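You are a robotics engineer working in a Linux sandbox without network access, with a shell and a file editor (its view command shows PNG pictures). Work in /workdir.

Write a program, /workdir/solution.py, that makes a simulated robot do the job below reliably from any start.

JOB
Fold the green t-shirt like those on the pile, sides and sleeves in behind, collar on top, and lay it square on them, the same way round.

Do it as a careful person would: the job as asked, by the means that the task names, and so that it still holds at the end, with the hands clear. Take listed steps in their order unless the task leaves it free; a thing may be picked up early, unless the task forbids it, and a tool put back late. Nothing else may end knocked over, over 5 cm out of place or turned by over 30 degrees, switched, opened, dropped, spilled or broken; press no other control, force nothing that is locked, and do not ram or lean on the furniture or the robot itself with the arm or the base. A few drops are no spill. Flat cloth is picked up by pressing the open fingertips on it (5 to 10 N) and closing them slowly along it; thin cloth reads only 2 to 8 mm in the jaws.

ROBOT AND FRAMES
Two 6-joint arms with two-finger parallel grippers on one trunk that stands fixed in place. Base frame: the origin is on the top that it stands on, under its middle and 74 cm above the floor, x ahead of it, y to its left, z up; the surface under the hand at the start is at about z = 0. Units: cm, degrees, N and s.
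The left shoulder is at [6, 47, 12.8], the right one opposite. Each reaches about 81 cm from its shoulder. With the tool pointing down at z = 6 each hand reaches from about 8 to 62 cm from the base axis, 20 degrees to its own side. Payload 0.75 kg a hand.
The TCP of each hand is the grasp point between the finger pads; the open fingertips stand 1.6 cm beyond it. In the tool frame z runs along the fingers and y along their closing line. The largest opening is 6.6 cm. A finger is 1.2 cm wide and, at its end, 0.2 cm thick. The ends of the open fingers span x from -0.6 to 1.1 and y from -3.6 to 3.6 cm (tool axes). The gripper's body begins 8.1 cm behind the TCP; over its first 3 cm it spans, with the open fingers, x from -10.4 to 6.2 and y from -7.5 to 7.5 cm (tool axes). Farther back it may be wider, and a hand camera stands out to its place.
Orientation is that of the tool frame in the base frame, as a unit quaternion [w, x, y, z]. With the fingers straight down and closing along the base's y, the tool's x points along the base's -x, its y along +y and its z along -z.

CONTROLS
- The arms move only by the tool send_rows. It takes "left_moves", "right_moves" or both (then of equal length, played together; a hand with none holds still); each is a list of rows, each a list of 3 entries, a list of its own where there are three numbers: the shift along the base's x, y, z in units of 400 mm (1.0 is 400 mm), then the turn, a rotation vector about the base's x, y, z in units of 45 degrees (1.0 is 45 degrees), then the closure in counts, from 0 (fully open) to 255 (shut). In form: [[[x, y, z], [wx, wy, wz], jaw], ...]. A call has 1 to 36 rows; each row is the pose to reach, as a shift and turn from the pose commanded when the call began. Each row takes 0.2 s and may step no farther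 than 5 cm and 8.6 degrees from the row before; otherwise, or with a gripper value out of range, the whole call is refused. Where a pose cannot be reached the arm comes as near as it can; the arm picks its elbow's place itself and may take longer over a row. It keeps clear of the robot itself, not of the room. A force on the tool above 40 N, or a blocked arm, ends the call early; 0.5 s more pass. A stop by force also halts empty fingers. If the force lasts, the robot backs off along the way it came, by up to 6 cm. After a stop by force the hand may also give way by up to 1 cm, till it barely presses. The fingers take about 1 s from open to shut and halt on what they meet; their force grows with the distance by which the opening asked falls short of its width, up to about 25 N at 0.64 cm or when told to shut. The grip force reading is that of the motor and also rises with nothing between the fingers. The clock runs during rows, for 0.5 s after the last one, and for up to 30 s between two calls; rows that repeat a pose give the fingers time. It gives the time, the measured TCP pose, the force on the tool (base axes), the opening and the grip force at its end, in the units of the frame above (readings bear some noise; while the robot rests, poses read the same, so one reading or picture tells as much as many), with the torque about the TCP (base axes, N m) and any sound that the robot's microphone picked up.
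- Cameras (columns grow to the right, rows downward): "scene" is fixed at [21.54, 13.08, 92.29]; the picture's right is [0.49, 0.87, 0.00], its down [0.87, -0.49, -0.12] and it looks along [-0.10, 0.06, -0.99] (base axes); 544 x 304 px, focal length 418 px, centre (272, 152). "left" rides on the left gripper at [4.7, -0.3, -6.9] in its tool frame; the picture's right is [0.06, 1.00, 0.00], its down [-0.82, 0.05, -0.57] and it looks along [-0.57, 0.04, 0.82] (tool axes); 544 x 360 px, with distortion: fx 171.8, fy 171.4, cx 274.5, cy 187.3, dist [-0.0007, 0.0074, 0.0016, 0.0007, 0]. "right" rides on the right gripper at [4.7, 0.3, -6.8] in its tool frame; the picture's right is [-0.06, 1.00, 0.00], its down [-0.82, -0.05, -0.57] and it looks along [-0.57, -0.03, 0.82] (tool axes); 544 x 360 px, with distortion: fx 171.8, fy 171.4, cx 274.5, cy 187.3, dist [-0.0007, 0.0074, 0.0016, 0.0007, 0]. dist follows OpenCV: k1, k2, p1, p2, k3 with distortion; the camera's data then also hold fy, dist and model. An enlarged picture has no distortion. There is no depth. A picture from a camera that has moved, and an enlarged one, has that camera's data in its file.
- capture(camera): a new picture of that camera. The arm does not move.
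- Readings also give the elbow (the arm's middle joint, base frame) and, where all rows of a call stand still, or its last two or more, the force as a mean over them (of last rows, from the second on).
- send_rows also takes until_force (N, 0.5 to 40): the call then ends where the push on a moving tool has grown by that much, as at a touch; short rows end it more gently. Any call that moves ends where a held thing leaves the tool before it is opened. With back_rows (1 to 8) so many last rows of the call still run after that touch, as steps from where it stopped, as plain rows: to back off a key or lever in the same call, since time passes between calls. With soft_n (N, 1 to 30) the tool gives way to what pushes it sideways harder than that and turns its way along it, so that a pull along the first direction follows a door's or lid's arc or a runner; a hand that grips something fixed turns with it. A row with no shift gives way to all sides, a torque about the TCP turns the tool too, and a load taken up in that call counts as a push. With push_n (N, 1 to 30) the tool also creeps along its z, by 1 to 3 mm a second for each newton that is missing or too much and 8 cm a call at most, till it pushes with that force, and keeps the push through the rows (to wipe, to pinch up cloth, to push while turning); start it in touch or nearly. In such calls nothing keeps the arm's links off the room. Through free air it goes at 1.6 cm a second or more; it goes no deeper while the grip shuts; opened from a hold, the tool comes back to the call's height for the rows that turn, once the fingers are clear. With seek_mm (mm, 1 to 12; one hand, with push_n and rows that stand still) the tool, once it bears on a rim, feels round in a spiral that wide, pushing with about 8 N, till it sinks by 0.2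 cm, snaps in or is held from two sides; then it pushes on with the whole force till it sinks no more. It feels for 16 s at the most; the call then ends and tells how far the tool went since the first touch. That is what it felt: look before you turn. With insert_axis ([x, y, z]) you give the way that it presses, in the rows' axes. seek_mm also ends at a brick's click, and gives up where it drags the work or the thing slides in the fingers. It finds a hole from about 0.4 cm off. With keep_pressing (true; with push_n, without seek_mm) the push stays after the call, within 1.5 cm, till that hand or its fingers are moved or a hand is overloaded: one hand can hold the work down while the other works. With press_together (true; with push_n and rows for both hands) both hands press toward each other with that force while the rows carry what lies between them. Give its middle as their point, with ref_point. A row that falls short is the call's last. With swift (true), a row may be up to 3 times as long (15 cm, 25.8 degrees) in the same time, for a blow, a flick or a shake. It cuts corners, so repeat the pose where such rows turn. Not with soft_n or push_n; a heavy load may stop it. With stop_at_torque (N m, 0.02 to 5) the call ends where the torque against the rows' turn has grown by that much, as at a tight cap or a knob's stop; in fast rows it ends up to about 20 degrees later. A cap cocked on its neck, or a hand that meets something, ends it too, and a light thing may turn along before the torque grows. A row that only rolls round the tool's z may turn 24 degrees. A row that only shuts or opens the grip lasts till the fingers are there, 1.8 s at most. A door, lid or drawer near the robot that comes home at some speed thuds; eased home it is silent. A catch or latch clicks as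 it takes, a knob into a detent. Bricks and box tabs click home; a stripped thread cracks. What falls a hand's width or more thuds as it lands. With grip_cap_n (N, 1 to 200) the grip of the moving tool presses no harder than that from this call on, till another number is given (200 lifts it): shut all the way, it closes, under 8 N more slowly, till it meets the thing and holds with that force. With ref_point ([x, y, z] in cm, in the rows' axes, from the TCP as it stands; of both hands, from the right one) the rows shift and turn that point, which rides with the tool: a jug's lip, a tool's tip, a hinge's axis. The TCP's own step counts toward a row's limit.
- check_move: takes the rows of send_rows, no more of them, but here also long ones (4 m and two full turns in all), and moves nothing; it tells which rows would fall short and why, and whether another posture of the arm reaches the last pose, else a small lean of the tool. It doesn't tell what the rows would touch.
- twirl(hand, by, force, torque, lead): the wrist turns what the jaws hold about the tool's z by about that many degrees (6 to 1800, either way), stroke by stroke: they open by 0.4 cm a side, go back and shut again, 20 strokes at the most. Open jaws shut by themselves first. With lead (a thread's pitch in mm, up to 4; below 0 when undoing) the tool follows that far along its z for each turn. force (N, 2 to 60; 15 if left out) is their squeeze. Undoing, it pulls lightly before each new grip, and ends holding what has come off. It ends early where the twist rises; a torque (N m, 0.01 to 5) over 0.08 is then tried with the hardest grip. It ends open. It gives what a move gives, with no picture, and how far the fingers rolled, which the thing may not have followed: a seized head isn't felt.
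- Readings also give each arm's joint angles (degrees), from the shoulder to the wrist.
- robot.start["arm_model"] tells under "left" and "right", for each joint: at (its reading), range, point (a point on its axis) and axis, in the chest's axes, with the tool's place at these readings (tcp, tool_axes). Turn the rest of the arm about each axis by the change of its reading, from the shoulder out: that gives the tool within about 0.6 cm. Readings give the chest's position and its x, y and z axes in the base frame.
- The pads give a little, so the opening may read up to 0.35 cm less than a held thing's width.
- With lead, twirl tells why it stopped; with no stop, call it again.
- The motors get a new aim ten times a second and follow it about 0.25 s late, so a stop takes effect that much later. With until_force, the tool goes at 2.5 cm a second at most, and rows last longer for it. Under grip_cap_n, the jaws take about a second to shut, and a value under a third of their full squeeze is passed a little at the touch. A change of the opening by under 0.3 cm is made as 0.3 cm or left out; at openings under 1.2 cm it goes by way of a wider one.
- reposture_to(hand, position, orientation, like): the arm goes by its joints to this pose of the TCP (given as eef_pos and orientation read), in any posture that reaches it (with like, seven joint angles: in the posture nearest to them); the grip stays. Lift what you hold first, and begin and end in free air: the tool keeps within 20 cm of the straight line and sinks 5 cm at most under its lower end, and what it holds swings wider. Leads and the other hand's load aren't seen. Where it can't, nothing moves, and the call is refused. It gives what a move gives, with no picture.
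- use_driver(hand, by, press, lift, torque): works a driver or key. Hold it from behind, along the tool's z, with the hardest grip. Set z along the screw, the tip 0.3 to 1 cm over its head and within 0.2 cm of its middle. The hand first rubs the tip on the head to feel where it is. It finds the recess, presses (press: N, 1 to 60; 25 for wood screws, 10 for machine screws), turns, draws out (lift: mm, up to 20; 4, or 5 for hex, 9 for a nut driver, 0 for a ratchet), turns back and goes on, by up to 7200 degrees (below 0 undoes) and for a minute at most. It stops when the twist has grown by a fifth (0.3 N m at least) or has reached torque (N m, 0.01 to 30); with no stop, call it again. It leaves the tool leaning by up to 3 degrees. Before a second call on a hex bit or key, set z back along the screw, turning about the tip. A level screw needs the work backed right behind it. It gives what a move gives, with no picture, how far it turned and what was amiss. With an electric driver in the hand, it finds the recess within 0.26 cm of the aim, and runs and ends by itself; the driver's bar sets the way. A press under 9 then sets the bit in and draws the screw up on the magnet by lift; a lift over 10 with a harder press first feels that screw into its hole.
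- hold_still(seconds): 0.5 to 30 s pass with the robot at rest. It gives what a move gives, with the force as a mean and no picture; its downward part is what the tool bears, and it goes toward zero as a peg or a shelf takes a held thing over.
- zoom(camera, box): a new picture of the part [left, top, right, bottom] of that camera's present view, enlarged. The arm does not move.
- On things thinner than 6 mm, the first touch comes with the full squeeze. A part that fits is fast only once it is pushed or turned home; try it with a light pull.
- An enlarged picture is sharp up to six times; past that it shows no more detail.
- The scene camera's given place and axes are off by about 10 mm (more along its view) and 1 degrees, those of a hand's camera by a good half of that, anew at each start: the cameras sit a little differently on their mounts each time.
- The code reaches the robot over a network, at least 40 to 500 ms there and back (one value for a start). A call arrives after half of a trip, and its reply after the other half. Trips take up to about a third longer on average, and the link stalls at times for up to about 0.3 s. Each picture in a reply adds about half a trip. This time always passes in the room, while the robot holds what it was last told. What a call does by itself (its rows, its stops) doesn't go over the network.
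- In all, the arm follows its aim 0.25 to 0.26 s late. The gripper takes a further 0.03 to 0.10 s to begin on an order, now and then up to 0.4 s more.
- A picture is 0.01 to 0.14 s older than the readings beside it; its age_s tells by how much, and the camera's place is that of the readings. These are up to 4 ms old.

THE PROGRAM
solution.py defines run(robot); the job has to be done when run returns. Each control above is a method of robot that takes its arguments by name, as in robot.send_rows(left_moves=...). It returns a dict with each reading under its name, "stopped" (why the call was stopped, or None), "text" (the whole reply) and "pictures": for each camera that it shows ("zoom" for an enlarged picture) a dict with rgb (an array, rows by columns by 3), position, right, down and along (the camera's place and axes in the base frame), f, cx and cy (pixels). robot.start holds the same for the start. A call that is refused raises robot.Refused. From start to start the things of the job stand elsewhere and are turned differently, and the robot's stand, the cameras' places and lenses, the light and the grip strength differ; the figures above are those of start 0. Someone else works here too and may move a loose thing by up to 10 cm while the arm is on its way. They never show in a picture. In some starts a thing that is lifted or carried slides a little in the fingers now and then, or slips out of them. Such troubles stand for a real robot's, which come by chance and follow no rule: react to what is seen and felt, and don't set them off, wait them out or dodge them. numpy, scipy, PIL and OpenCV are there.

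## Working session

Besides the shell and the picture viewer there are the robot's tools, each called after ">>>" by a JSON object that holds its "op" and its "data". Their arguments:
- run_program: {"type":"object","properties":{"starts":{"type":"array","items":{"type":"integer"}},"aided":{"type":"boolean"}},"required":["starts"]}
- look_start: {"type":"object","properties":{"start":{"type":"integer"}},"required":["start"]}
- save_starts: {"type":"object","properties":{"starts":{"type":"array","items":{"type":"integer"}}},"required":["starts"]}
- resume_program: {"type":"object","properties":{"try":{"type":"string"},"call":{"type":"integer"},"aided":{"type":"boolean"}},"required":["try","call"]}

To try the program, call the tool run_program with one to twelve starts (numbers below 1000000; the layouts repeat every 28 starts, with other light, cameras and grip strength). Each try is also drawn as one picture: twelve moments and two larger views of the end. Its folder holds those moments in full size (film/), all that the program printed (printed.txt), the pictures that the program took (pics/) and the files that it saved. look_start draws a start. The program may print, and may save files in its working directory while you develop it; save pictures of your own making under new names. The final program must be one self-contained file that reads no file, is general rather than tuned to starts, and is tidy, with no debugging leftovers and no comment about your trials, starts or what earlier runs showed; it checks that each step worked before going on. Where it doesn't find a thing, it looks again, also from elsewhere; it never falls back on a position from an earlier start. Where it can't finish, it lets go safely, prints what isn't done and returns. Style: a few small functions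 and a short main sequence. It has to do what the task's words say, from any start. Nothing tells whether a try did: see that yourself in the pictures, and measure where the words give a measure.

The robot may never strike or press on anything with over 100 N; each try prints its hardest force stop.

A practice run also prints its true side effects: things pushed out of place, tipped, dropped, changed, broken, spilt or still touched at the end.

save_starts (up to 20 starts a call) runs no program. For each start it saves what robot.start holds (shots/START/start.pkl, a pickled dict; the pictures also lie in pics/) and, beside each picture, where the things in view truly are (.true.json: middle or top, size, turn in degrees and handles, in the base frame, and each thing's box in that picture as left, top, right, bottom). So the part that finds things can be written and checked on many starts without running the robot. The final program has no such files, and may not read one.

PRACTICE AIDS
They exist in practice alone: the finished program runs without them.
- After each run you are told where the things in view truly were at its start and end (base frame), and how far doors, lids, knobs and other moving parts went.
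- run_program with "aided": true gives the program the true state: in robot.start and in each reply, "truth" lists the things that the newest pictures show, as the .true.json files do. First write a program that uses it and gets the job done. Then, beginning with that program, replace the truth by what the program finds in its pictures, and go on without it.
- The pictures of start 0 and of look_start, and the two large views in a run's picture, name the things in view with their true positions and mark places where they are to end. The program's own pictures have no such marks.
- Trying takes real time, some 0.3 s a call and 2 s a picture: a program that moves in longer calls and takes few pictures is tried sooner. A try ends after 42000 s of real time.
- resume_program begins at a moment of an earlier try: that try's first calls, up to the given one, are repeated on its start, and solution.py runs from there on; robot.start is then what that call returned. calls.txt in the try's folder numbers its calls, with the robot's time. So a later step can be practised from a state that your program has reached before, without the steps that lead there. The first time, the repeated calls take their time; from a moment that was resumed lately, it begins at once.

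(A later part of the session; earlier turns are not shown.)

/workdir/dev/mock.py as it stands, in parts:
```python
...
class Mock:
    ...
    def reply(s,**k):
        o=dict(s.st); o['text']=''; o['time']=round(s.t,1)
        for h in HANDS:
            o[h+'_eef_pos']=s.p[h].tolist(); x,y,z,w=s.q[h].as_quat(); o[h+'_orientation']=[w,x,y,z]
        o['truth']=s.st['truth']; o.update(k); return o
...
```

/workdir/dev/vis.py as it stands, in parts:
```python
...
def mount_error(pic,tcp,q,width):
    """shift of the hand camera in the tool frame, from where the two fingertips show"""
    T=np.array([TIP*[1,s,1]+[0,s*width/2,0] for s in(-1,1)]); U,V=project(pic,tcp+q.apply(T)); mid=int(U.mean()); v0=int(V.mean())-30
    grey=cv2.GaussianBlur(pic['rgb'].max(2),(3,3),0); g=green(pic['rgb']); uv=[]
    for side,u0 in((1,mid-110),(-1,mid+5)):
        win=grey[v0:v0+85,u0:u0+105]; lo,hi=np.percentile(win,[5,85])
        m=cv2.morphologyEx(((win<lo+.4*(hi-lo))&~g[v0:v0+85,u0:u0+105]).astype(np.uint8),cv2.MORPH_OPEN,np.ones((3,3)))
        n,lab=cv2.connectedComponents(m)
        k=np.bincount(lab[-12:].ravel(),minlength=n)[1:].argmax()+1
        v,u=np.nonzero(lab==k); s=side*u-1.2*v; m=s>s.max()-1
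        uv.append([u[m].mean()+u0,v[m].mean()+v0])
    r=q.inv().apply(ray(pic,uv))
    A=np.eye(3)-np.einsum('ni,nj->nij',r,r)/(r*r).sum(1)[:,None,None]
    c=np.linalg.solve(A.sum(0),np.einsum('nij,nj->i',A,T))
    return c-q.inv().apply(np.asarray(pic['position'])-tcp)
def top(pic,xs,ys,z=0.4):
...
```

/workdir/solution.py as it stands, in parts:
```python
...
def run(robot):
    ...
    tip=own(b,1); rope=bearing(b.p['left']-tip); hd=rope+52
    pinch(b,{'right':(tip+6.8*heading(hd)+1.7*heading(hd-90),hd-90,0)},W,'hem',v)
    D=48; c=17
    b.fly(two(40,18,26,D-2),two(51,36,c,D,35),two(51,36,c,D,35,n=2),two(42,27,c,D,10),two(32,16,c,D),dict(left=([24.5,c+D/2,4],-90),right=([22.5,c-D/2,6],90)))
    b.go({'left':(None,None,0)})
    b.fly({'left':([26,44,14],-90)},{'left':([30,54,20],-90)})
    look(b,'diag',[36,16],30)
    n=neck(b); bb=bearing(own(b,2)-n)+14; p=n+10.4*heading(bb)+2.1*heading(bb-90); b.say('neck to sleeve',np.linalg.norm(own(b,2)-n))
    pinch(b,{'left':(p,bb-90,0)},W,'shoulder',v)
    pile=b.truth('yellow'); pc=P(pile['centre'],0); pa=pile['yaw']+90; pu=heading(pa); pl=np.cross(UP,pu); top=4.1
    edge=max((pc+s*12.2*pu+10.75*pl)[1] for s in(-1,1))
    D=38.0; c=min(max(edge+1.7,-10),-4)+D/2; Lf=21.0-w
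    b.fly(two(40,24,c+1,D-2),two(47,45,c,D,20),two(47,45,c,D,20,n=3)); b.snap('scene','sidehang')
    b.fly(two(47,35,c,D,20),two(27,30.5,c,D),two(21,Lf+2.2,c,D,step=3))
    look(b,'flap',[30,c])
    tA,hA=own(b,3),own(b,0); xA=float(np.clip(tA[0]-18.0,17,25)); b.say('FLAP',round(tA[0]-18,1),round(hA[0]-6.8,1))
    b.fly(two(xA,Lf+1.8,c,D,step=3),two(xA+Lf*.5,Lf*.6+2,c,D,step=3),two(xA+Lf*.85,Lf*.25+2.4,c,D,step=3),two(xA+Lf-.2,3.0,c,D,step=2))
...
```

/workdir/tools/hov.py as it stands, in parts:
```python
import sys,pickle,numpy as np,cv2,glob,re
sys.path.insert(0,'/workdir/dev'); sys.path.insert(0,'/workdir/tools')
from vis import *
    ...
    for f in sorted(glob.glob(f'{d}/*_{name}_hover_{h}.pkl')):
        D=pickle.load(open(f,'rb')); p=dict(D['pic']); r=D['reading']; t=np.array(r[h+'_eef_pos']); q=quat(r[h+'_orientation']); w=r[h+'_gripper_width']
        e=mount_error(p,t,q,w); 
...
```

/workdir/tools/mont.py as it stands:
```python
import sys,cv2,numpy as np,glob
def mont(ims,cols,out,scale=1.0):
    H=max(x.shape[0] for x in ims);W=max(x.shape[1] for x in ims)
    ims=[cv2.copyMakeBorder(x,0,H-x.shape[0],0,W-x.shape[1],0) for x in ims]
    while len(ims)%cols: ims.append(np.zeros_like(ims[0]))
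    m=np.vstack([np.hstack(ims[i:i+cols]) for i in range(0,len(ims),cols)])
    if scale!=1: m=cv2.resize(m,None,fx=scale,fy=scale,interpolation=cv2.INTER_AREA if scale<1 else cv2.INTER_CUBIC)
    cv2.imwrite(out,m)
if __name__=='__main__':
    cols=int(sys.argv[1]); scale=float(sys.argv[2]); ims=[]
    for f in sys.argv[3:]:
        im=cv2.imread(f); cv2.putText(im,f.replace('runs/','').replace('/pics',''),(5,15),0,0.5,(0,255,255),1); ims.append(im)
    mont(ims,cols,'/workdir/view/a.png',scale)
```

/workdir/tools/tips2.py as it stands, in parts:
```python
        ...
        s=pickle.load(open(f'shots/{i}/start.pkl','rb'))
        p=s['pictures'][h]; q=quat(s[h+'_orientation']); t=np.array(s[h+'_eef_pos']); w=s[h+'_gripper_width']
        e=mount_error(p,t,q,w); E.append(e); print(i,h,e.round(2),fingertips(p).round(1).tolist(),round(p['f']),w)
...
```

View /workdir/view/a.png

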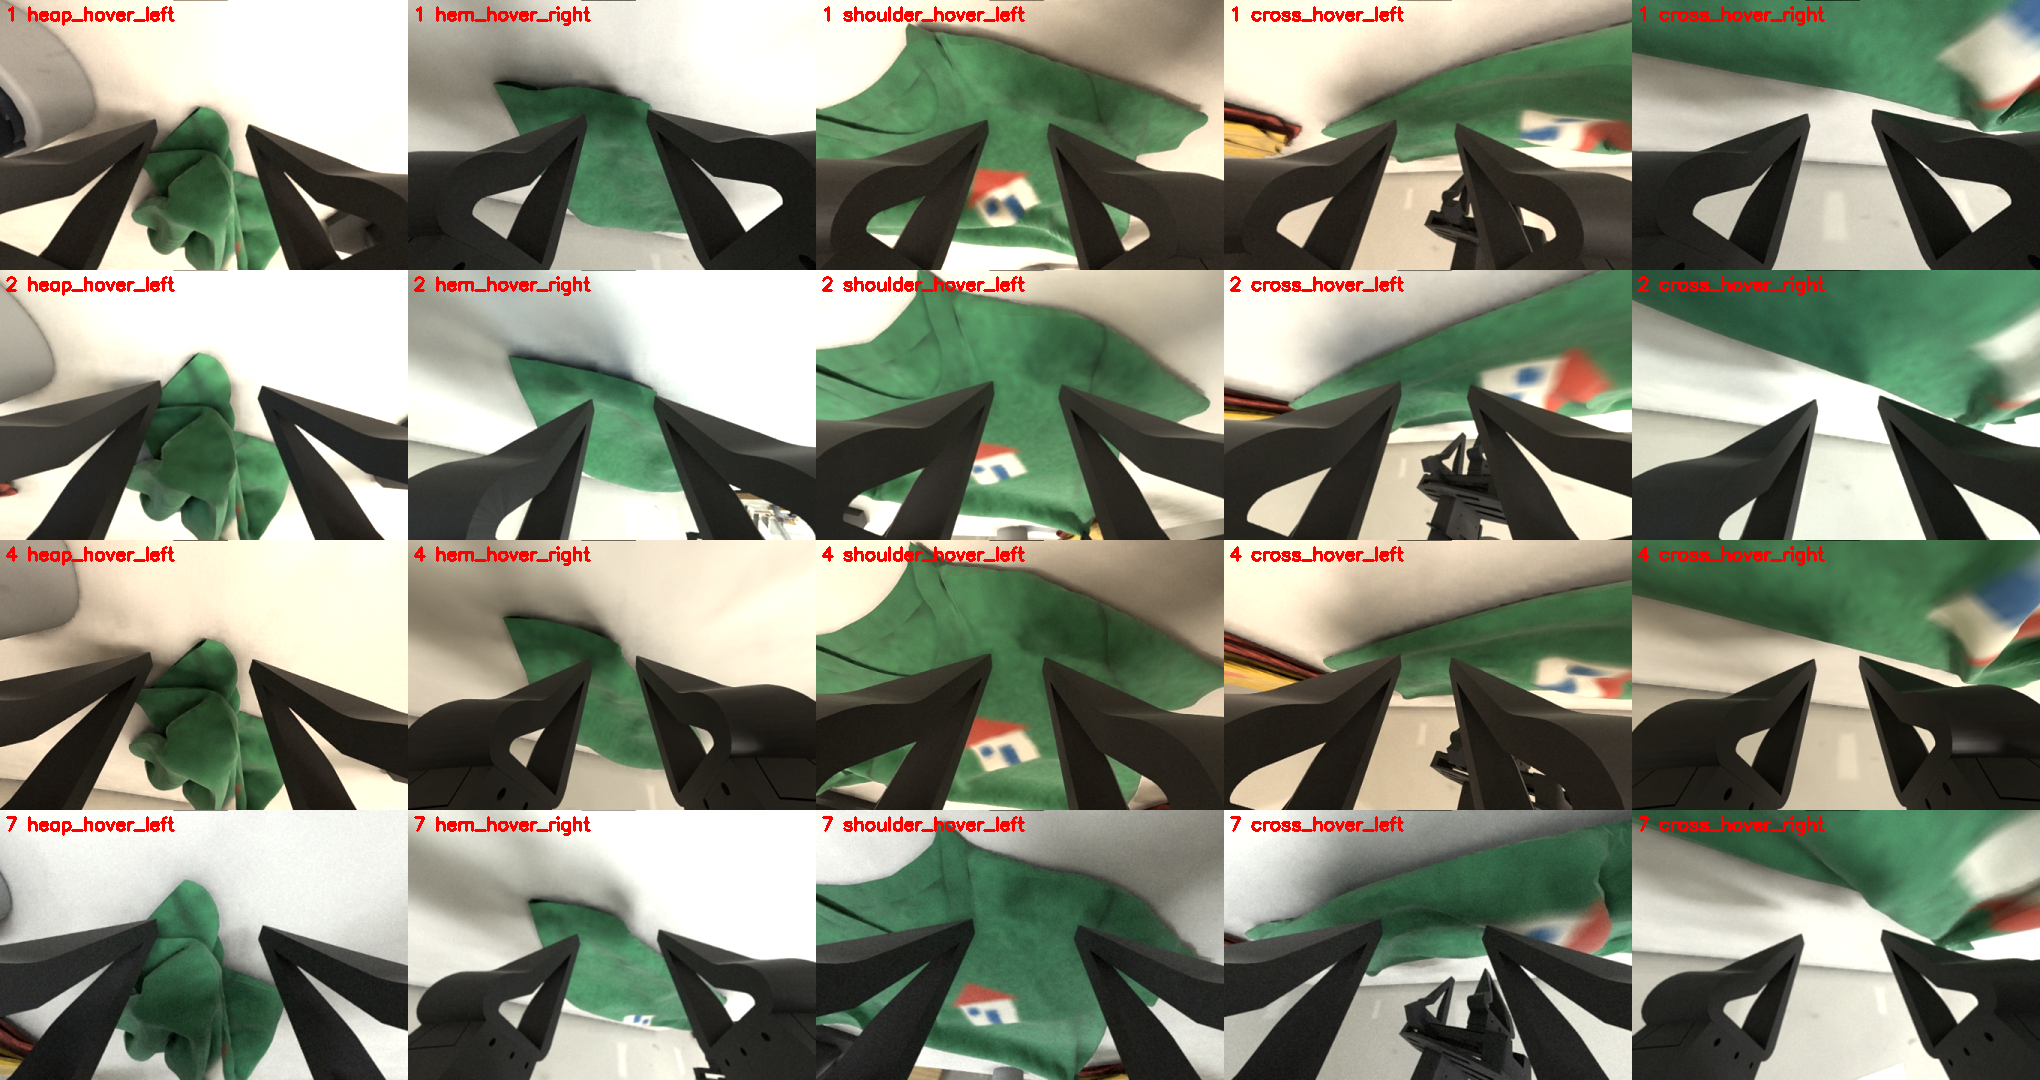

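```bash
mkdir -p /workdir/src; cd /workdir; cat > src/a_head.py <<'E'
"""Fold the heaped green t-shirt like those on the pile and lay it square on them.

The shirt is hung by a sleeve, spread front up between that sleeve and the opposite hem,
hung by one side and laid in an S so that both sides end up behind, and then taken by its
middle and drawn onto the pile, which rolls the hem half under.
"""
import cv2
import numpy as np
from scipy.ndimage import map_coordinates
from scipy.optimize import least_squares
from scipy.spatial.transform import Rotation

HANDS = ('left', 'right')
SHOULDER = {'left': np.array([6, 47, 12.8]), 'right': np.array([6, -47, 12.8])}
UPPER_ARM, FOREARM, HAND_LENGTH = 30.59, 30.0, 19.97
DOWN = Rotation.from_matrix(np.diag([-1., 1, -1]))
FINGERTIP = np.array([0.72, 0.12, 1.6])     # corner of a shut fingertip that its camera sees
FULL_OPENING = 6.6

CELL = 0.25                                 # top views of the table, in cm
ORIGIN = np.array([-18., -56.])
GRID = ORIGIN + CELL * np.dstack(np.mgrid[:320, :500])
PILE_TOP = 4.1


class Failed(Exception):
    """A step that did not work."""


# ---------------------------------------------------------------- geometry

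def unit(v):
    return np.asarray(v, float) / np.linalg.norm(v)


def heading(angle):
    return np.array([np.cos(np.radians(angle)), np.sin(np.radians(angle))])


def bearing(v):
    return np.degrees(np.arctan2(v[1], v[0]))


def wrap(angle, period=360):
    return (angle + period / 2) % period - period / 2


def left_of(v):
    return np.array([-v[1], v[0]])


def pose(xy, z, yaw, lean=0, towards=0):
    """x, y, z, the turn about the vertical, and the lean of the fingers towards x and y."""
    return np.r_[xy[:2], z, yaw, lean * heading(towards)]


def rotation(p):
    p = np.asarray(p, float)
    lean = np.stack([p[..., 5], -p[..., 4], 0 * p[..., 3]], -1)
    return (Rotation.from_rotvec(lean, degrees=True)
            * Rotation.from_rotvec(p[..., 3:4] * [0, 0, 1], degrees=True) * DOWN)


def read_pose(reply, hand, near_yaw=0):
    turn = Rotation.from_quat(np.roll(reply[hand + '_orientation'], -1))
    fingers = turn.apply([0, 0, 1])
    p = pose(reply[hand + '_eef_pos'], reply[hand + '_eef_pos'][2], 0,
             np.degrees(np.arccos(np.clip(-fingers[2], -1, 1))), bearing(fingers))
    p[3] = near_yaw + wrap(bearing((rotation(p).inv() * turn).apply([1, 0, 0])) * -1 - near_yaw)
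    return p


def in_reach(hand, poses, spare=0.0):
    """Whether the wrist is near enough to the shoulder and not bent too far."""
    fingers = rotation(poses).apply([0, 0, 1])
    wrist = poses[..., :3] - SHOULDER[hand] - HAND_LENGTH * fingers
    span, out = np.linalg.norm(wrist, axis=-1), np.linalg.norm(wrist[..., :2], axis=-1)
    corner = (UPPER_ARM ** 2 + span ** 2 - FOREARM ** 2) / (2 * UPPER_ARM * span)
    rise = np.arctan2(wrist[..., 2], out) + np.arccos(np.clip(corner, -1, 1))
    elbow = UPPER_ARM * np.stack([np.cos(rise) * wrist[..., 0] / out,
                                  np.cos(rise) * wrist[..., 1] / out, np.sin(rise)], -1)
    bend = np.degrees(np.arccos(np.clip(((wrist - elbow) * fingers).sum(-1) / FOREARM, -1, 1)))
    return (span < 59.3 - spare) & (bend < 122) & (np.degrees(rise) > 11.7 + 5 * spare)


def eased(hand, p):
    """The pose with the fingers leaning away from the shoulder as far as reach asks."""
    away = np.r_[0, 0, 0, 0, unit((p[:3] - SHOULDER[hand])[:2])]
    choices = p + np.arange(0, 121, 1.5)[:, None] * away
    return choices[np.argmax(in_reach(hand, choices))]

E
cat > src/b_vision.py <<'E'

# ---------------------------------------------------------------- pictures

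def channels(rgb):
    return np.moveaxis(cv2.GaussianBlur(rgb, (3, 3), 0).astype(np.float32) + 4, 2, 0)


def green(rgb):
    r, g, b = channels(rgb)
    return (g > 1.28 * r) & (g > 1.12 * b)


def pile_coloured(rgb):
    r, g, b = channels(rgb)
    return (r > 1.9 * b) & (r > g)


def red(rgb):
    r, g, b = channels(rgb)
    return (r > 1.75 * g) & (r > 1.75 * b)


def project(picture, points):
    d = points - picture['position']
    depth = np.maximum(d @ picture['along'], 1e-3)
    return (picture['cx'] + picture['f'] * (d @ picture['right']) / depth,
            picture['cy'] + picture.get('fy', picture['f']) * (d @ picture['down']) / depth)


def rays(picture, u, v):
    return (np.outer((u - picture['cx']) / picture['f'], picture['right']) + picture['along']
            + np.outer((v - picture['cy']) / picture.get('fy', picture['f']), picture['down']))


def fingertips(opening):
    return np.array([FINGERTIP * [1, s, 1] + [0, s * opening / 2, 0] for s in (-1, 1)])


def mount_error(picture, at, opening):
    """How far a hand's camera sits from its given place (tool axes), by where the fingertips show."""
    turn, tips = rotation(at), fingertips(opening)
    u, v = project(picture, at[:3] + turn.apply(tips))
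    top, found = int(v.mean()) - 30, []
    grey, cloth = channels(picture['rgb']).max(0), green(picture['rgb'])
    for side, left in ((1, int(u.mean()) - 110), (-1, int(u.mean()) + 5)):
        box = np.s_[top:top + 85, left:left + 105]
        low, high = np.percentile(grey[box], [5, 85])
        dark = (grey[box] < low + 0.4 * (high - low)) & ~cloth[box]
        count, labels = cv2.connectedComponents(
            cv2.morphologyEx(dark.astype(np.uint8), cv2.MORPH_OPEN, np.ones((3, 3))))
        if count < 2:
            return None
        rows, columns = np.nonzero(labels == np.bincount(labels[-12:].ravel(), minlength=count)[1:].argmax() + 1)
        outermost = side * columns - 1.2 * rows
        corner = outermost > outermost.max() - 1
        found.append([columns[corner].mean() + left, rows[corner].mean() + top])
    sight = turn.inv().apply(rays(picture, *np.transpose(found)))
    across = np.eye(3) - np.einsum('ni,nj->nij', sight, sight) / (sight ** 2).sum(1)[:, None, None]
    error = (np.linalg.solve(across.sum(0), np.einsum('nij,nj->i', across, tips))
             - turn.inv().apply(picture['position'] - at[:3]))
    return error if np.linalg.norm(error) < 2.4 else None


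def hidden_by_robot(picture):
    """Pixels that show the dark robot, or lie where the camera's own fingers are."""
    rgb = picture['rgb']
    colours = channels(rgb)
    hidden = (colours.max(0) < 0.42 * np.percentile(colours.max(0), 85)) & ~green(rgb) & ~pile_coloured(rgb)
    hidden = cv2.morphologyEx(hidden.astype(np.uint8), cv2.MORPH_OPEN, np.ones((5, 5)))
    if 'tips' in picture:
        u, v = project(picture, picture['tips'])
        rows, columns = np.indices(hidden.shape)
        below, aside = rows - v.mean(), abs(columns - u.mean()) - abs(u[1] - u[0]) / 2
        hidden |= (below > 0.1 * aside - 5) & (aside > 0.25 * below - 4)
    return cv2.dilate(hidden, np.ones((5, 5))) > 0


def on_level(picture, mask, z, outside=0):
    """The mask of a picture as a top view of the level at height z."""
    u, v = project(picture, np.dstack([GRID, np.full(GRID.shape[:2], z)]))
    return cv2.remap(mask.astype(np.float32), np.clip(u, -9, 1e4).astype(np.float32),
                     np.clip(v, -9, 1e4).astype(np.float32), cv2.INTER_LINEAR, borderValue=outside) > 0.5


def sample(layer, points, order=0):
    return map_coordinates(layer, ((points - ORIGIN) / CELL).T, order=order, mode='nearest')


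def outline(mask, spacing=CELL):
    """Evenly spaced points round the largest patch, anticlockwise."""
    contours, _ = cv2.findContours(mask.astype(np.uint8), cv2.RETR_EXTERNAL, cv2.CHAIN_APPROX_NONE)
    contour = max(contours, key=cv2.contourArea, default=None)
    if contour is None or cv2.contourArea(contour) * CELL ** 2 < 40:
        raise Failed('nothing of that colour is in view')
    points = ORIGIN + CELL * contour[:, 0, ::-1]
    points = sum(np.roll(points, k, 0) for k in range(-2, 3)) / 5
    closed = np.vstack([points, points[:1]])
    way = np.r_[0, np.cumsum(np.linalg.norm(np.diff(closed, axis=0), axis=1))]
    return np.column_stack([np.interp(np.arange(0, way[-1], spacing), way, c) for c in closed.T])


class View:
    """A top view of the cloth of one colour, with the parts that the camera could not see."""

    def __init__(self, picture, colour=green, z=0.5):
        self.picture, self.colour, self.z = picture, colour, z
        self.hidden = on_level(picture, hidden_by_robot(picture), z, outside=1)
        self.cloth = on_level(picture, colour(picture['rgb']), z)

    def shows(self, points, margin=1.0):
        """Whether these points lie clear of everything hidden."""
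        clearance = cv2.distanceTransform((~self.hidden).astype(np.uint8), cv2.DIST_L2, 3) * CELL
        return sample(clearance, points) > margin

    def signs(self):
        return np.where(self.hidden, 0, np.where(self.cloth, 1, -1)).astype(np.float32)

    def edge_distance(self):
        inside, outside = (cv2.distanceTransform(m.astype(np.uint8), cv2.DIST_L2, 5) for m in (self.cloth, ~self.cloth))
        return cv2.GaussianBlur(np.where(self.cloth, 0.5 - inside, outside - 0.5) * CELL, (0, 0), 1)


def rough_shift(view, close, centre, search):
    """The shift of up to search cm that lays a close view best on a wider one."""
    reach, half = int(search / CELL), int(16 / CELL)
    weight = np.exp(-((GRID - centre) ** 2).sum(2) / (2 * 8.0 ** 2)).astype(np.float32)
    i, j = np.round((centre - ORIGIN) / CELL).astype(int) + half + reach
    local = np.pad(close.signs() * weight, half + reach)[i - half:i + half, j - half:j + half]
    wide = np.pad(view.signs(), half + reach)[i - half - reach:i + half + reach, j - half - reach:j + half + reach]
    shifts = CELL * (np.dstack(np.mgrid[:2 * reach + 1, :2 * reach + 1]) - reach)
    score = cv2.matchTemplate(wide, local, cv2.TM_CCORR) / max(abs(local).sum(), 1)
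    best = np.unravel_index(np.argmax(score - 0.1 * (shifts ** 2).sum(2) / search ** 2), score.shape)
    return shifts[best], score[best]


def register(view, picture, search=6.0):
    """Where a hand's fingertips stand in a view, less their read place, and how well that fits."""
    pivot = picture['tips'].mean(0)
    shift, agreement = rough_shift(view, View(picture, view.colour, view.z), pivot[:2], search)
    cloth = view.colour(picture['rgb']).astype(np.uint8)
    edge = (cv2.morphologyEx(cloth, cv2.MORPH_GRADIENT, np.ones((3, 3))) > 0) & ~hidden_by_robot(picture)
    v, u = np.nonzero(edge)
    sight, distance = rays(picture, u[::5], v[::5]), view.edge_distance()

    def spots(error, sight):
        turn = Rotation.from_rotvec(error[3:], degrees=True)
        camera, sight = pivot + error[:3] + turn.apply(picture['position'] - pivot), turn.apply(sight)
        return camera[:2] + sight[:, :2] * (view.z - camera[2]) / np.minimum(sight[:, 2:], -1e-3)

    start = np.r_[shift, 0, 0, 0, 0]
    spread = np.linalg.norm(spots(start, sight) - shift - pivot[:2], axis=1)
    used = (spread < 22) & view.shows(spots(start, sight))
    if used.sum() < 20:
        return shift, 0.0
    sight, noise = sight[used], 0.35 + 0.004 * spread[used] ** 2

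    def misfit(error):
        return np.r_[sample(distance, spots(error, sight), 1) / noise * 0.5, (error - start) / [2, 2, 0.4, 3, 3, 2]]

    fit = least_squares(misfit, start, loss='soft_l1', f_scale=0.5, diff_step=None, x_scale=[1, 1, 1, 4, 4, 4], max_nfev=25)
    register.last = fit.x, spots(fit.x, sight), shift #DBG
    return fit.x[:2], min(agreement, np.mean(abs(fit.fun[:-6]) < 1))

E
cat > dev/t_reg.py <<'E'
import sys,pickle,glob,time; sys.path.insert(0,'/workdir/tools')
from mont import mont
exec(open('/workdir/src/a_head.py').read()); exec(open('/workdir/src/b_vision.py').read())
def arr(p): 
    p=dict(p)
    for k in('position','right','down','along'): p[k]=np.array(p[k],float)
    return p
def handpic(f,h,mount=None):
    D=pickle.load(open(f,'rb')); p=arr(D['pic']); at=read_pose(D['reading'],h); w=D['reading'][h+'_gripper_width']
    q=Rotation.from_quat(np.roll(D['reading'][h+'_orientation'],-1)); assert (q.inv()*rotation(at)).magnitude()<1e-3,(at,)
    e=mount_error(p,at,w) if mount is None else mount
    p['position']=p['position']+rotation(at).apply(e); p['tips']=at[:3]+rotation(at).apply(fingertips(w)); return p,e,D
def rgbtop(p,z=0.5):
    u,v=project(p,np.dstack([GRID,np.full(GRID.shape[:2],z)]))
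    return np.ascontiguousarray(cv2.remap(p['rgb'],np.clip(u,-9,1e4).astype(np.float32),np.clip(v,-9,1e4).astype(np.float32),cv2.INTER_LINEAR)[...,::-1])
def crop(im,c,r,S=10):
    M=np.array([[0,-CELL*S,0],[-CELL*S,0,0]],float); M=np.array([[-CELL*S,0,(c[1]+r-ORIGIN[1])*S],[0,-CELL*S,(c[0]+r-ORIGIN[0])*S]])
    return cv2.warpAffine(im,M,(int(2*r*S),int(2*r*S))),(lambda P:(int((c[1]+r-P[1])*S),int((c[0]+r-P[0])*S)))
if __name__=='__main__':
  ims=[]
  for d in sorted(glob.glob('/workdir/runs/009_start*'),key=lambda d:int(d.split('start')[1])):
    sid=d.split('start')[1]; G=lambda n:sorted(glob.glob(f'{d}/*_{n}.pkl'))[0]; mount={}
    for nm,h,sc in(('heap','left',None),('hem','right','line'),('shoulder','left','diag'),('cross','left','strip'),('cross','right','strip')):
        sp=arr(pickle.load(open(f'/workdir/shots/{sid}/start.pkl','rb'))['pictures']['scene'] if sc is None else pickle.load(open(G(sc+'_scene'),'rb'))['pic'])
        try: p,mount[h],D=handpic(G(f'{nm}_hover_{h}'),h,mount.get(h))
        except Exception as e: print(sid,nm,repr(e)); continue
        t=time.time(); V=View(sp,z=1.5 if sc is None else 0.5); register.last=None; s,qual=register(V,p); t=time.time()-t
        c=p['tips'].mean(0); im,px=crop(rgbtop(sp),c,17,10)
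        if register.last:
            x,pts,sh=register.last
            for P in pts: cv2.circle(im,px(P),1,(0,0,255),-1)
            for T in p['tips']: cv2.circle(im,px(T[:2]+s),3,(255,0,0),-1)
            print(sid,nm,h[0],'rough',sh,'fit',x.round(1),'q',round(qual,2),'t',round(t,2))
        cv2.putText(im,f'{sid} {nm} {s.round(1)} {qual:.2f}',(5,20),0,.55,(0,0,255),2)
        if sid in sys.argv[1].split(','): ims.append(im)
  mont(ims,5,'/workdir/view/a.png')
E
python3 dev/t_reg.py 1,2,4,7,22
```

```text
1 heap l rough [-1.5  -1.25] fit [-2.6 -1.3 -0.1 -2.5 -1.5  0.1] q 0.48 t 0.2
1 hem r rough [-2.  1.] fit [-1.9  1.  -0.4  0.2  0.3  0. ] q 0.99 t 0.17
1 shoulder l rough [-3.5 -2.5] fit [-3.5 -1.8 -2.1  0.5 -0.5  0.1] q 0.88 t 0.22
1 cross l rough [-2.25 -1.5 ] fit [-3.5 -1.9  0.1 -0.2  0.4  0. ] q 0.49 t 0.18
1 cross r rough [-2.25 -0.5 ] fit [-2.   0.1 -0.5 -0.7 -0.2 -1. ] q 0.95 t 0.17
2 heap l rough [-1.  -0.5] fit [-1.2 -0.4  0.3 -0.3 -0.3 -0.9] q 0.9 t 0.18
2 hem r rough [-1.  0.] fit [-0.9 -0.1 -0.2 -0.1  0.3 -0. ] q 0.99 t 0.33
2 shoulder l rough [-1.75 -0.75] fit [-1.7 -0.8 -0.3 -0.2 -0.3 -0.1] q 0.96 t 0.35
2 cross l rough [-1.75 -0.25] fit [-0.9 -0.1 -1.2 -0.2  0.7 -0.2] q 0.94 t 0.29
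2 cross r rough [-1.5  -3.75] fit [-0.7 -2.  -0.9 -3.   0.1  0.2] q 0.92 t 0.29
3 heap l rough [1.75 0.5 ] fit [ 1.9  0.7  0.4 -1.2 -0.3  0.1] q 0.94 t 0.31
3 hem r rough [1.  1.5] fit [ 0.7  0.4 -2.6 -1.2  9.3  0.8] q 0.72 t 0.32
3 shoulder l rough [ 1.25 -0.5 ] fit [ 0.7 -0.6 -0.2  1.  -8.3  0.9] q 0.91 t 0.35
3 cross l rough [0.75 0.75] fit [ 0.8  0.4 -0.6 -2.5 -0.5  0.3] q 0.73 t 0.26
3 cross r rough [ 0.75 -0.25] fit [ 1.4  0.1 -1.1 -0.3 -0.5 -0.3] q 0.92 t 0.19
4 heap l rough [-2.25 -1.25] fit [-2.3 -1.3 -0.3 -0.5  0.6 -2. ] q 0.79 t 0.17
4 hem r rough [-1.5  1. ] fit [-1.7  0.7 -0.1  0.3 -0.4  0.7] q 0.8 t 0.17
4 shoulder l rough [-3.   -3.75] fit [-2.9 -2.5 -2.6  0.4 -1.3  1.7] q 0.88 t 0.31
4 cross l rough [-2.75 -1.25] fit [-1.8  1.9  0.2  1.5 -2.3 -1.4] q 0.6 t 0.38
4 cross r rough [-2.25 -2.25] fit [-2.2 -2.1 -0.1 -1.9  0.1  0.3] q 0.91 t 0.34
5 heap l rough [2.75 0.25] fit [ 2.7  0.5  0.8 -0.7 -0.2  0.5] q 0.92 t 0.24
5 hem r rough [ 1.75 -1.25] fit [ 1.7 -1.2  0.1 -0.1  0.3 -0.1] q 0.98 t 0.36
5 shoulder l rough [2.25 0.  ] fit [ 3.7  0.8 -0.9  0.2  0.1 -0.1] q 0.93 t 0.3
5 cross l rough [2.5 0. ] fit [ 2.9 -0.2 -0.1  0.   0.4  0.2] q 0.99 t 0.35
5 cross r rough [1.5  0.25] fit [ 2.1  0.1 -0.   0.1 -0.8 -0.1] q 0.99 t 0.3
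6 heap l rough [ 2. -1.] fit [ 2.  -1.   0.7 -1.1  0.2  0.3] q 0.95 t 0.27
6 hem r rough [0.25 0.75] fit [ 0.1  1.8 -3.6 -1.3  0.4  0.6] q 0.7 t 0.35
6 shoulder l rough [ 1.5 -1.5] fit [ 1.4 -1.1 -1.1  0.5 -0.6  0.3] q 0.91 t 0.19
6 cross l rough [ 2.25 -1.25] fit [ 2.4 -1.5 -0.2  0.1 -0.1  0.1] q 0.76 t 0.31
6 cross r rough [ 0.25 -0.75] fit [ 0.7 -0.5 -0.7 -0.6 -1.4  0.6] q 0.87 t 0.18
7 heap l rough [0.  1.5] fit [ 0.2  1.4 -0.  -0.4  0.1 -0.3] q 0.95 t 0.16
7 hem r rough [0.5  1.75] fit [ 0.5  1.9  0.   0.1 -0.1  0. ] q 0.99 t 0.16
7 shoulder l rough [1.   0.75] fit [0.8 1.1 0.4 0.1 0.3 2.2] q 0.93 t 0.26
7 cross l rough [ 0.   -2.75] fit [ 0.6 -0.1 -0.1  0.7  1.5  1.5] q 0.83 t 0.2
7 cross r rough [0.25 0.75] fit [ 0.4  0.8 -0.2  0.   0.  -0.1] q 0.95 t 0.16
9 heap l rough [ 0.75 -2.  ] fit [ 0.6 -2.   0.5 -0.6 -0.3 -0.2] q 0.95 t 0.16
9 hem r rough [ 1.5 -2.5] fit [ 1.6 -2.8  0.   0.   0.   0. ] q 0.99 t 0.17
9 shoulder l rough [ 1.5 -2.5] fit [ 1.2 -2.2 -0.4  0.4 -0.7  0. ] q 0.95 t 0.17
9 cross l rough [ 1. -2.] fit [ 1.1 -2.1 -0.1  0.2  0.3 -0.2] q 0.9 t 0.27
9 cross r rough [ 1.   -4.25] fit [ 0.8 -1.7  0.2  1.3  0.2 -0.7] q 0.91 t 0.3
14 heap l rough [-0.5 -2. ] fit [-0.9 -1.6  0.1  0.1 -0.5 -0. ] q 0.63 t 0.2
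14 hem r rough [-1.25 -1.  ] fit [-1.5 -0.3  0.   0.8 -0.5 -0.1] q 0.74 t 0.26
14 shoulder l rough [-0.75  0.25] fit [-0.9  0.6 -0.1  0.4  0.2 -0.1] q 0.42 t 0.32
14 cross r rough [0.5 0. ] fit [ 0.1  0.5  0.2 -0.3  0.1 -0.1] q 0.83 t 0.27
16 heap l rough [1.25 3.5 ] fit [ 1.2  3.7  0.4 -0.1 -0.5 -0.9] q 0.88 t 0.24
16 hem r rough [0.5  1.75] fit [ 0.5  3.1 -0.8  0.6  0.3 -0.4] q 0.87 t 0.24
16 shoulder l rough [0.75 2.75] fit [-0.1  3.3 -0.8 -0.8 -2.2 -2.6] q 0.88 t 0.28
16 cross l rough [1.5 1. ] fit [ 1.6  0.6 -0.1 -0.8 -0.2 -0.7] q 0.64 t 0.18
16 cross r rough [0.25 1.25] fit [ 0.5  2.5 -0.3 -6.8 -0.5 -0.6] q 0.91 t 0.18
19 heap l rough [1. 0.] fit [ 1.   0.1  0.  -0.  -0.1 -0.2] q 0.93 t 0.14
19 hem IndexError('tuple index out of range')
19 shoulder l rough [-1.25 -0.5 ] fit [-0.9 -0.6 -1.1  0.2  0.   3. ] q 0.83 t 0.14
19 cross l rough [-0.75 -0.25] fit [-0.1  1.7  0.1 -0.  -0.5 -1.8] q 0.53 t 0.16
19 cross IndexError('tuple index out of range')
22 heap l rough [-1.75  0.25] fit [-1.7  0.2 -0.1 -0.4  0.4  0.4] q 0.93 t 0.14
22 hem r rough [-0.75  0.75] fit [-0.7  0.7 -0.2  0.1  0.  -0.2] q 0.99 t 0.16
22 shoulder l rough [-0.75 -1.75] fit [-1.2 -0.8  0.2  0.2  0.2  5.5] q 0.91 t 0.18
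22 cross l rough [-2.25  1.75] fit [-0.2  2.  -2.5 -0.6  0.9  6.5] q 0.75 t 0.17
22 cross r rough [-1.   -1.75] fit [-0.5 -2.5 -0.7 -0.1 -0.  -0.6] q 0.94 t 0.16
```

View /workdir/view/a.png

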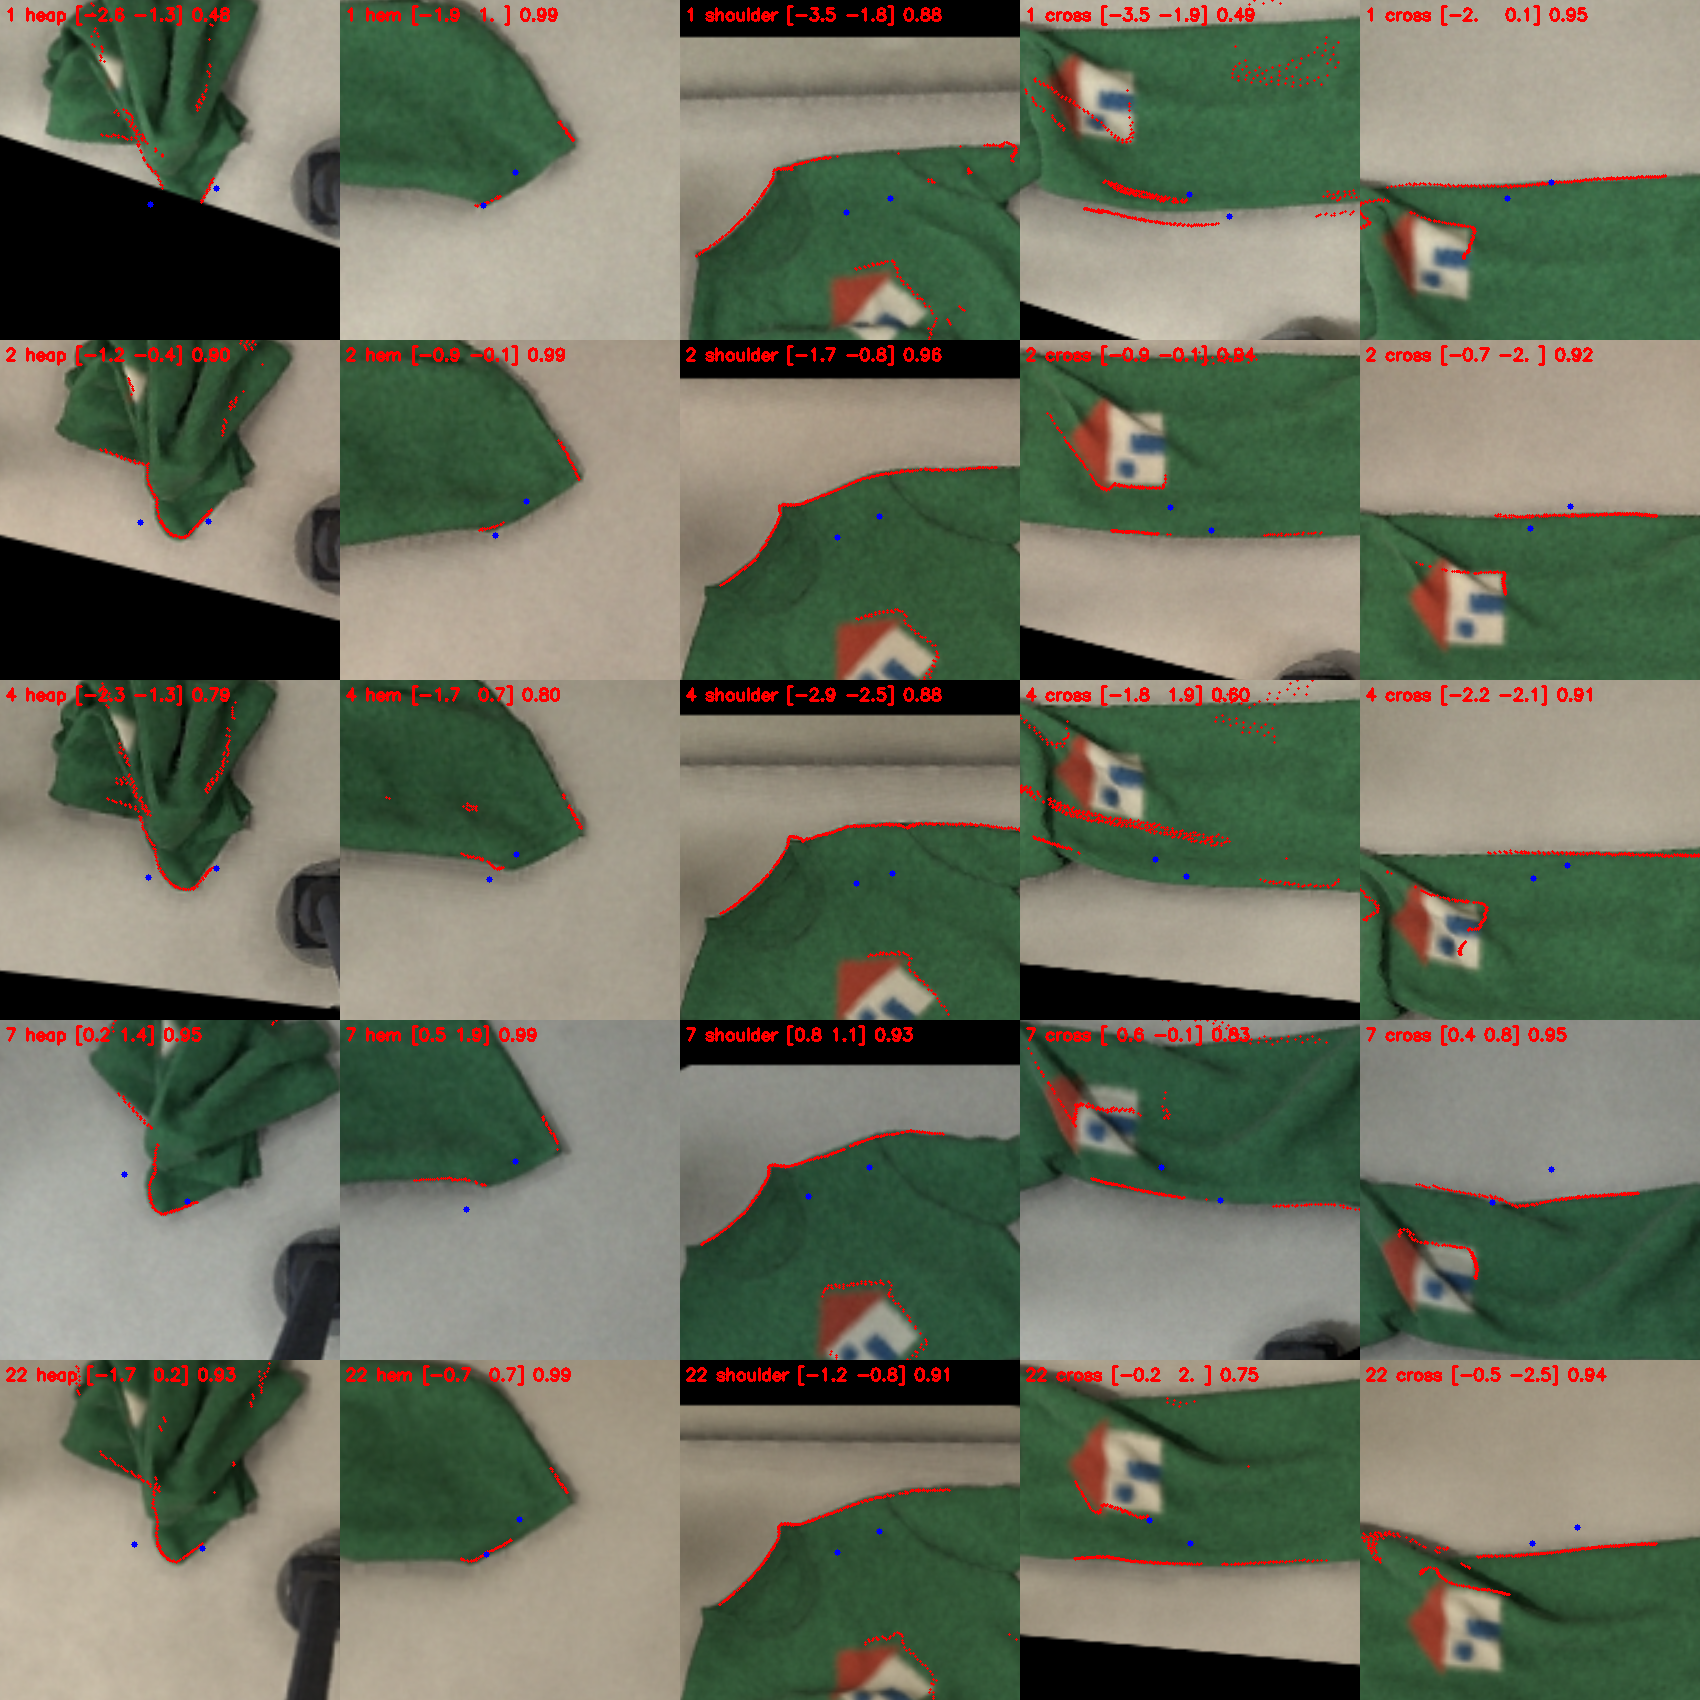

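```bash
cd /workdir; cat > /tmp/p.py <<'E'
import pickle,glob,cv2,numpy as np
def wb(rgb):
    c=cv2.GaussianBlur(rgb,(3,3),0).astype(np.float32)+4
    lo=c.min(2); m=lo>=np.percentile(lo,92); w=np.median(c[m],0)
    return c/w
H={}
fs=glob.glob('runs/009*/*_hover_*.pkl')+glob.glob('runs/009*/*_diag_scene.pkl')+glob.glob('runs/008*/*_scene.pkl')[::3]
im=np.zeros((2,400,400))
for f in fs:
    rgb=pickle.load(open(f,'rb'))['pic']['rgb']
    for k,c in enumerate((cv2.GaussianBlur(rgb,(3,3),0).astype(np.float32)+4,wb(rgb))):
        r,g,b=c[::3,::3].reshape(-1,3).T
        h,_,_=np.histogram2d(np.log(g/r),np.log(g/b),400,[[-1,1.2],[-1,2]]); im[k]+=h
out=np.hstack([cv2.applyColorMap((np.log1p(x)/np.log1p(x).max()*255).astype(np.uint8),cv2.COLORMAP_JET) for x in im])
out=cv2.resize(out,None,fx=2,fy=2)
for k in(0,1):
    for v in(1,1.15,1.3,1.5,2):
        y=int((np.log(v)+1)/2.2*800); cv2.line(out,(800*k,y),(800*k+800,y),(255,255,255),1); cv2.putText(out,'g/r %.2f'%v,(800*k,y),0,.4,(255,255,255))
    for v in(1,1.15,1.3,1.5,2,3):
        x=int((np.log(v)+1)/3*800)+800*k; cv2.line(out,(x,0),(x,800),(255,255,255),1); cv2.putText(out,'%.2f'%v,(x,20),0,.4,(255,255,255))
cv2.imwrite('view/a.png',out)
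E
python3 /tmp/p.py
```

```text
(no output)
```

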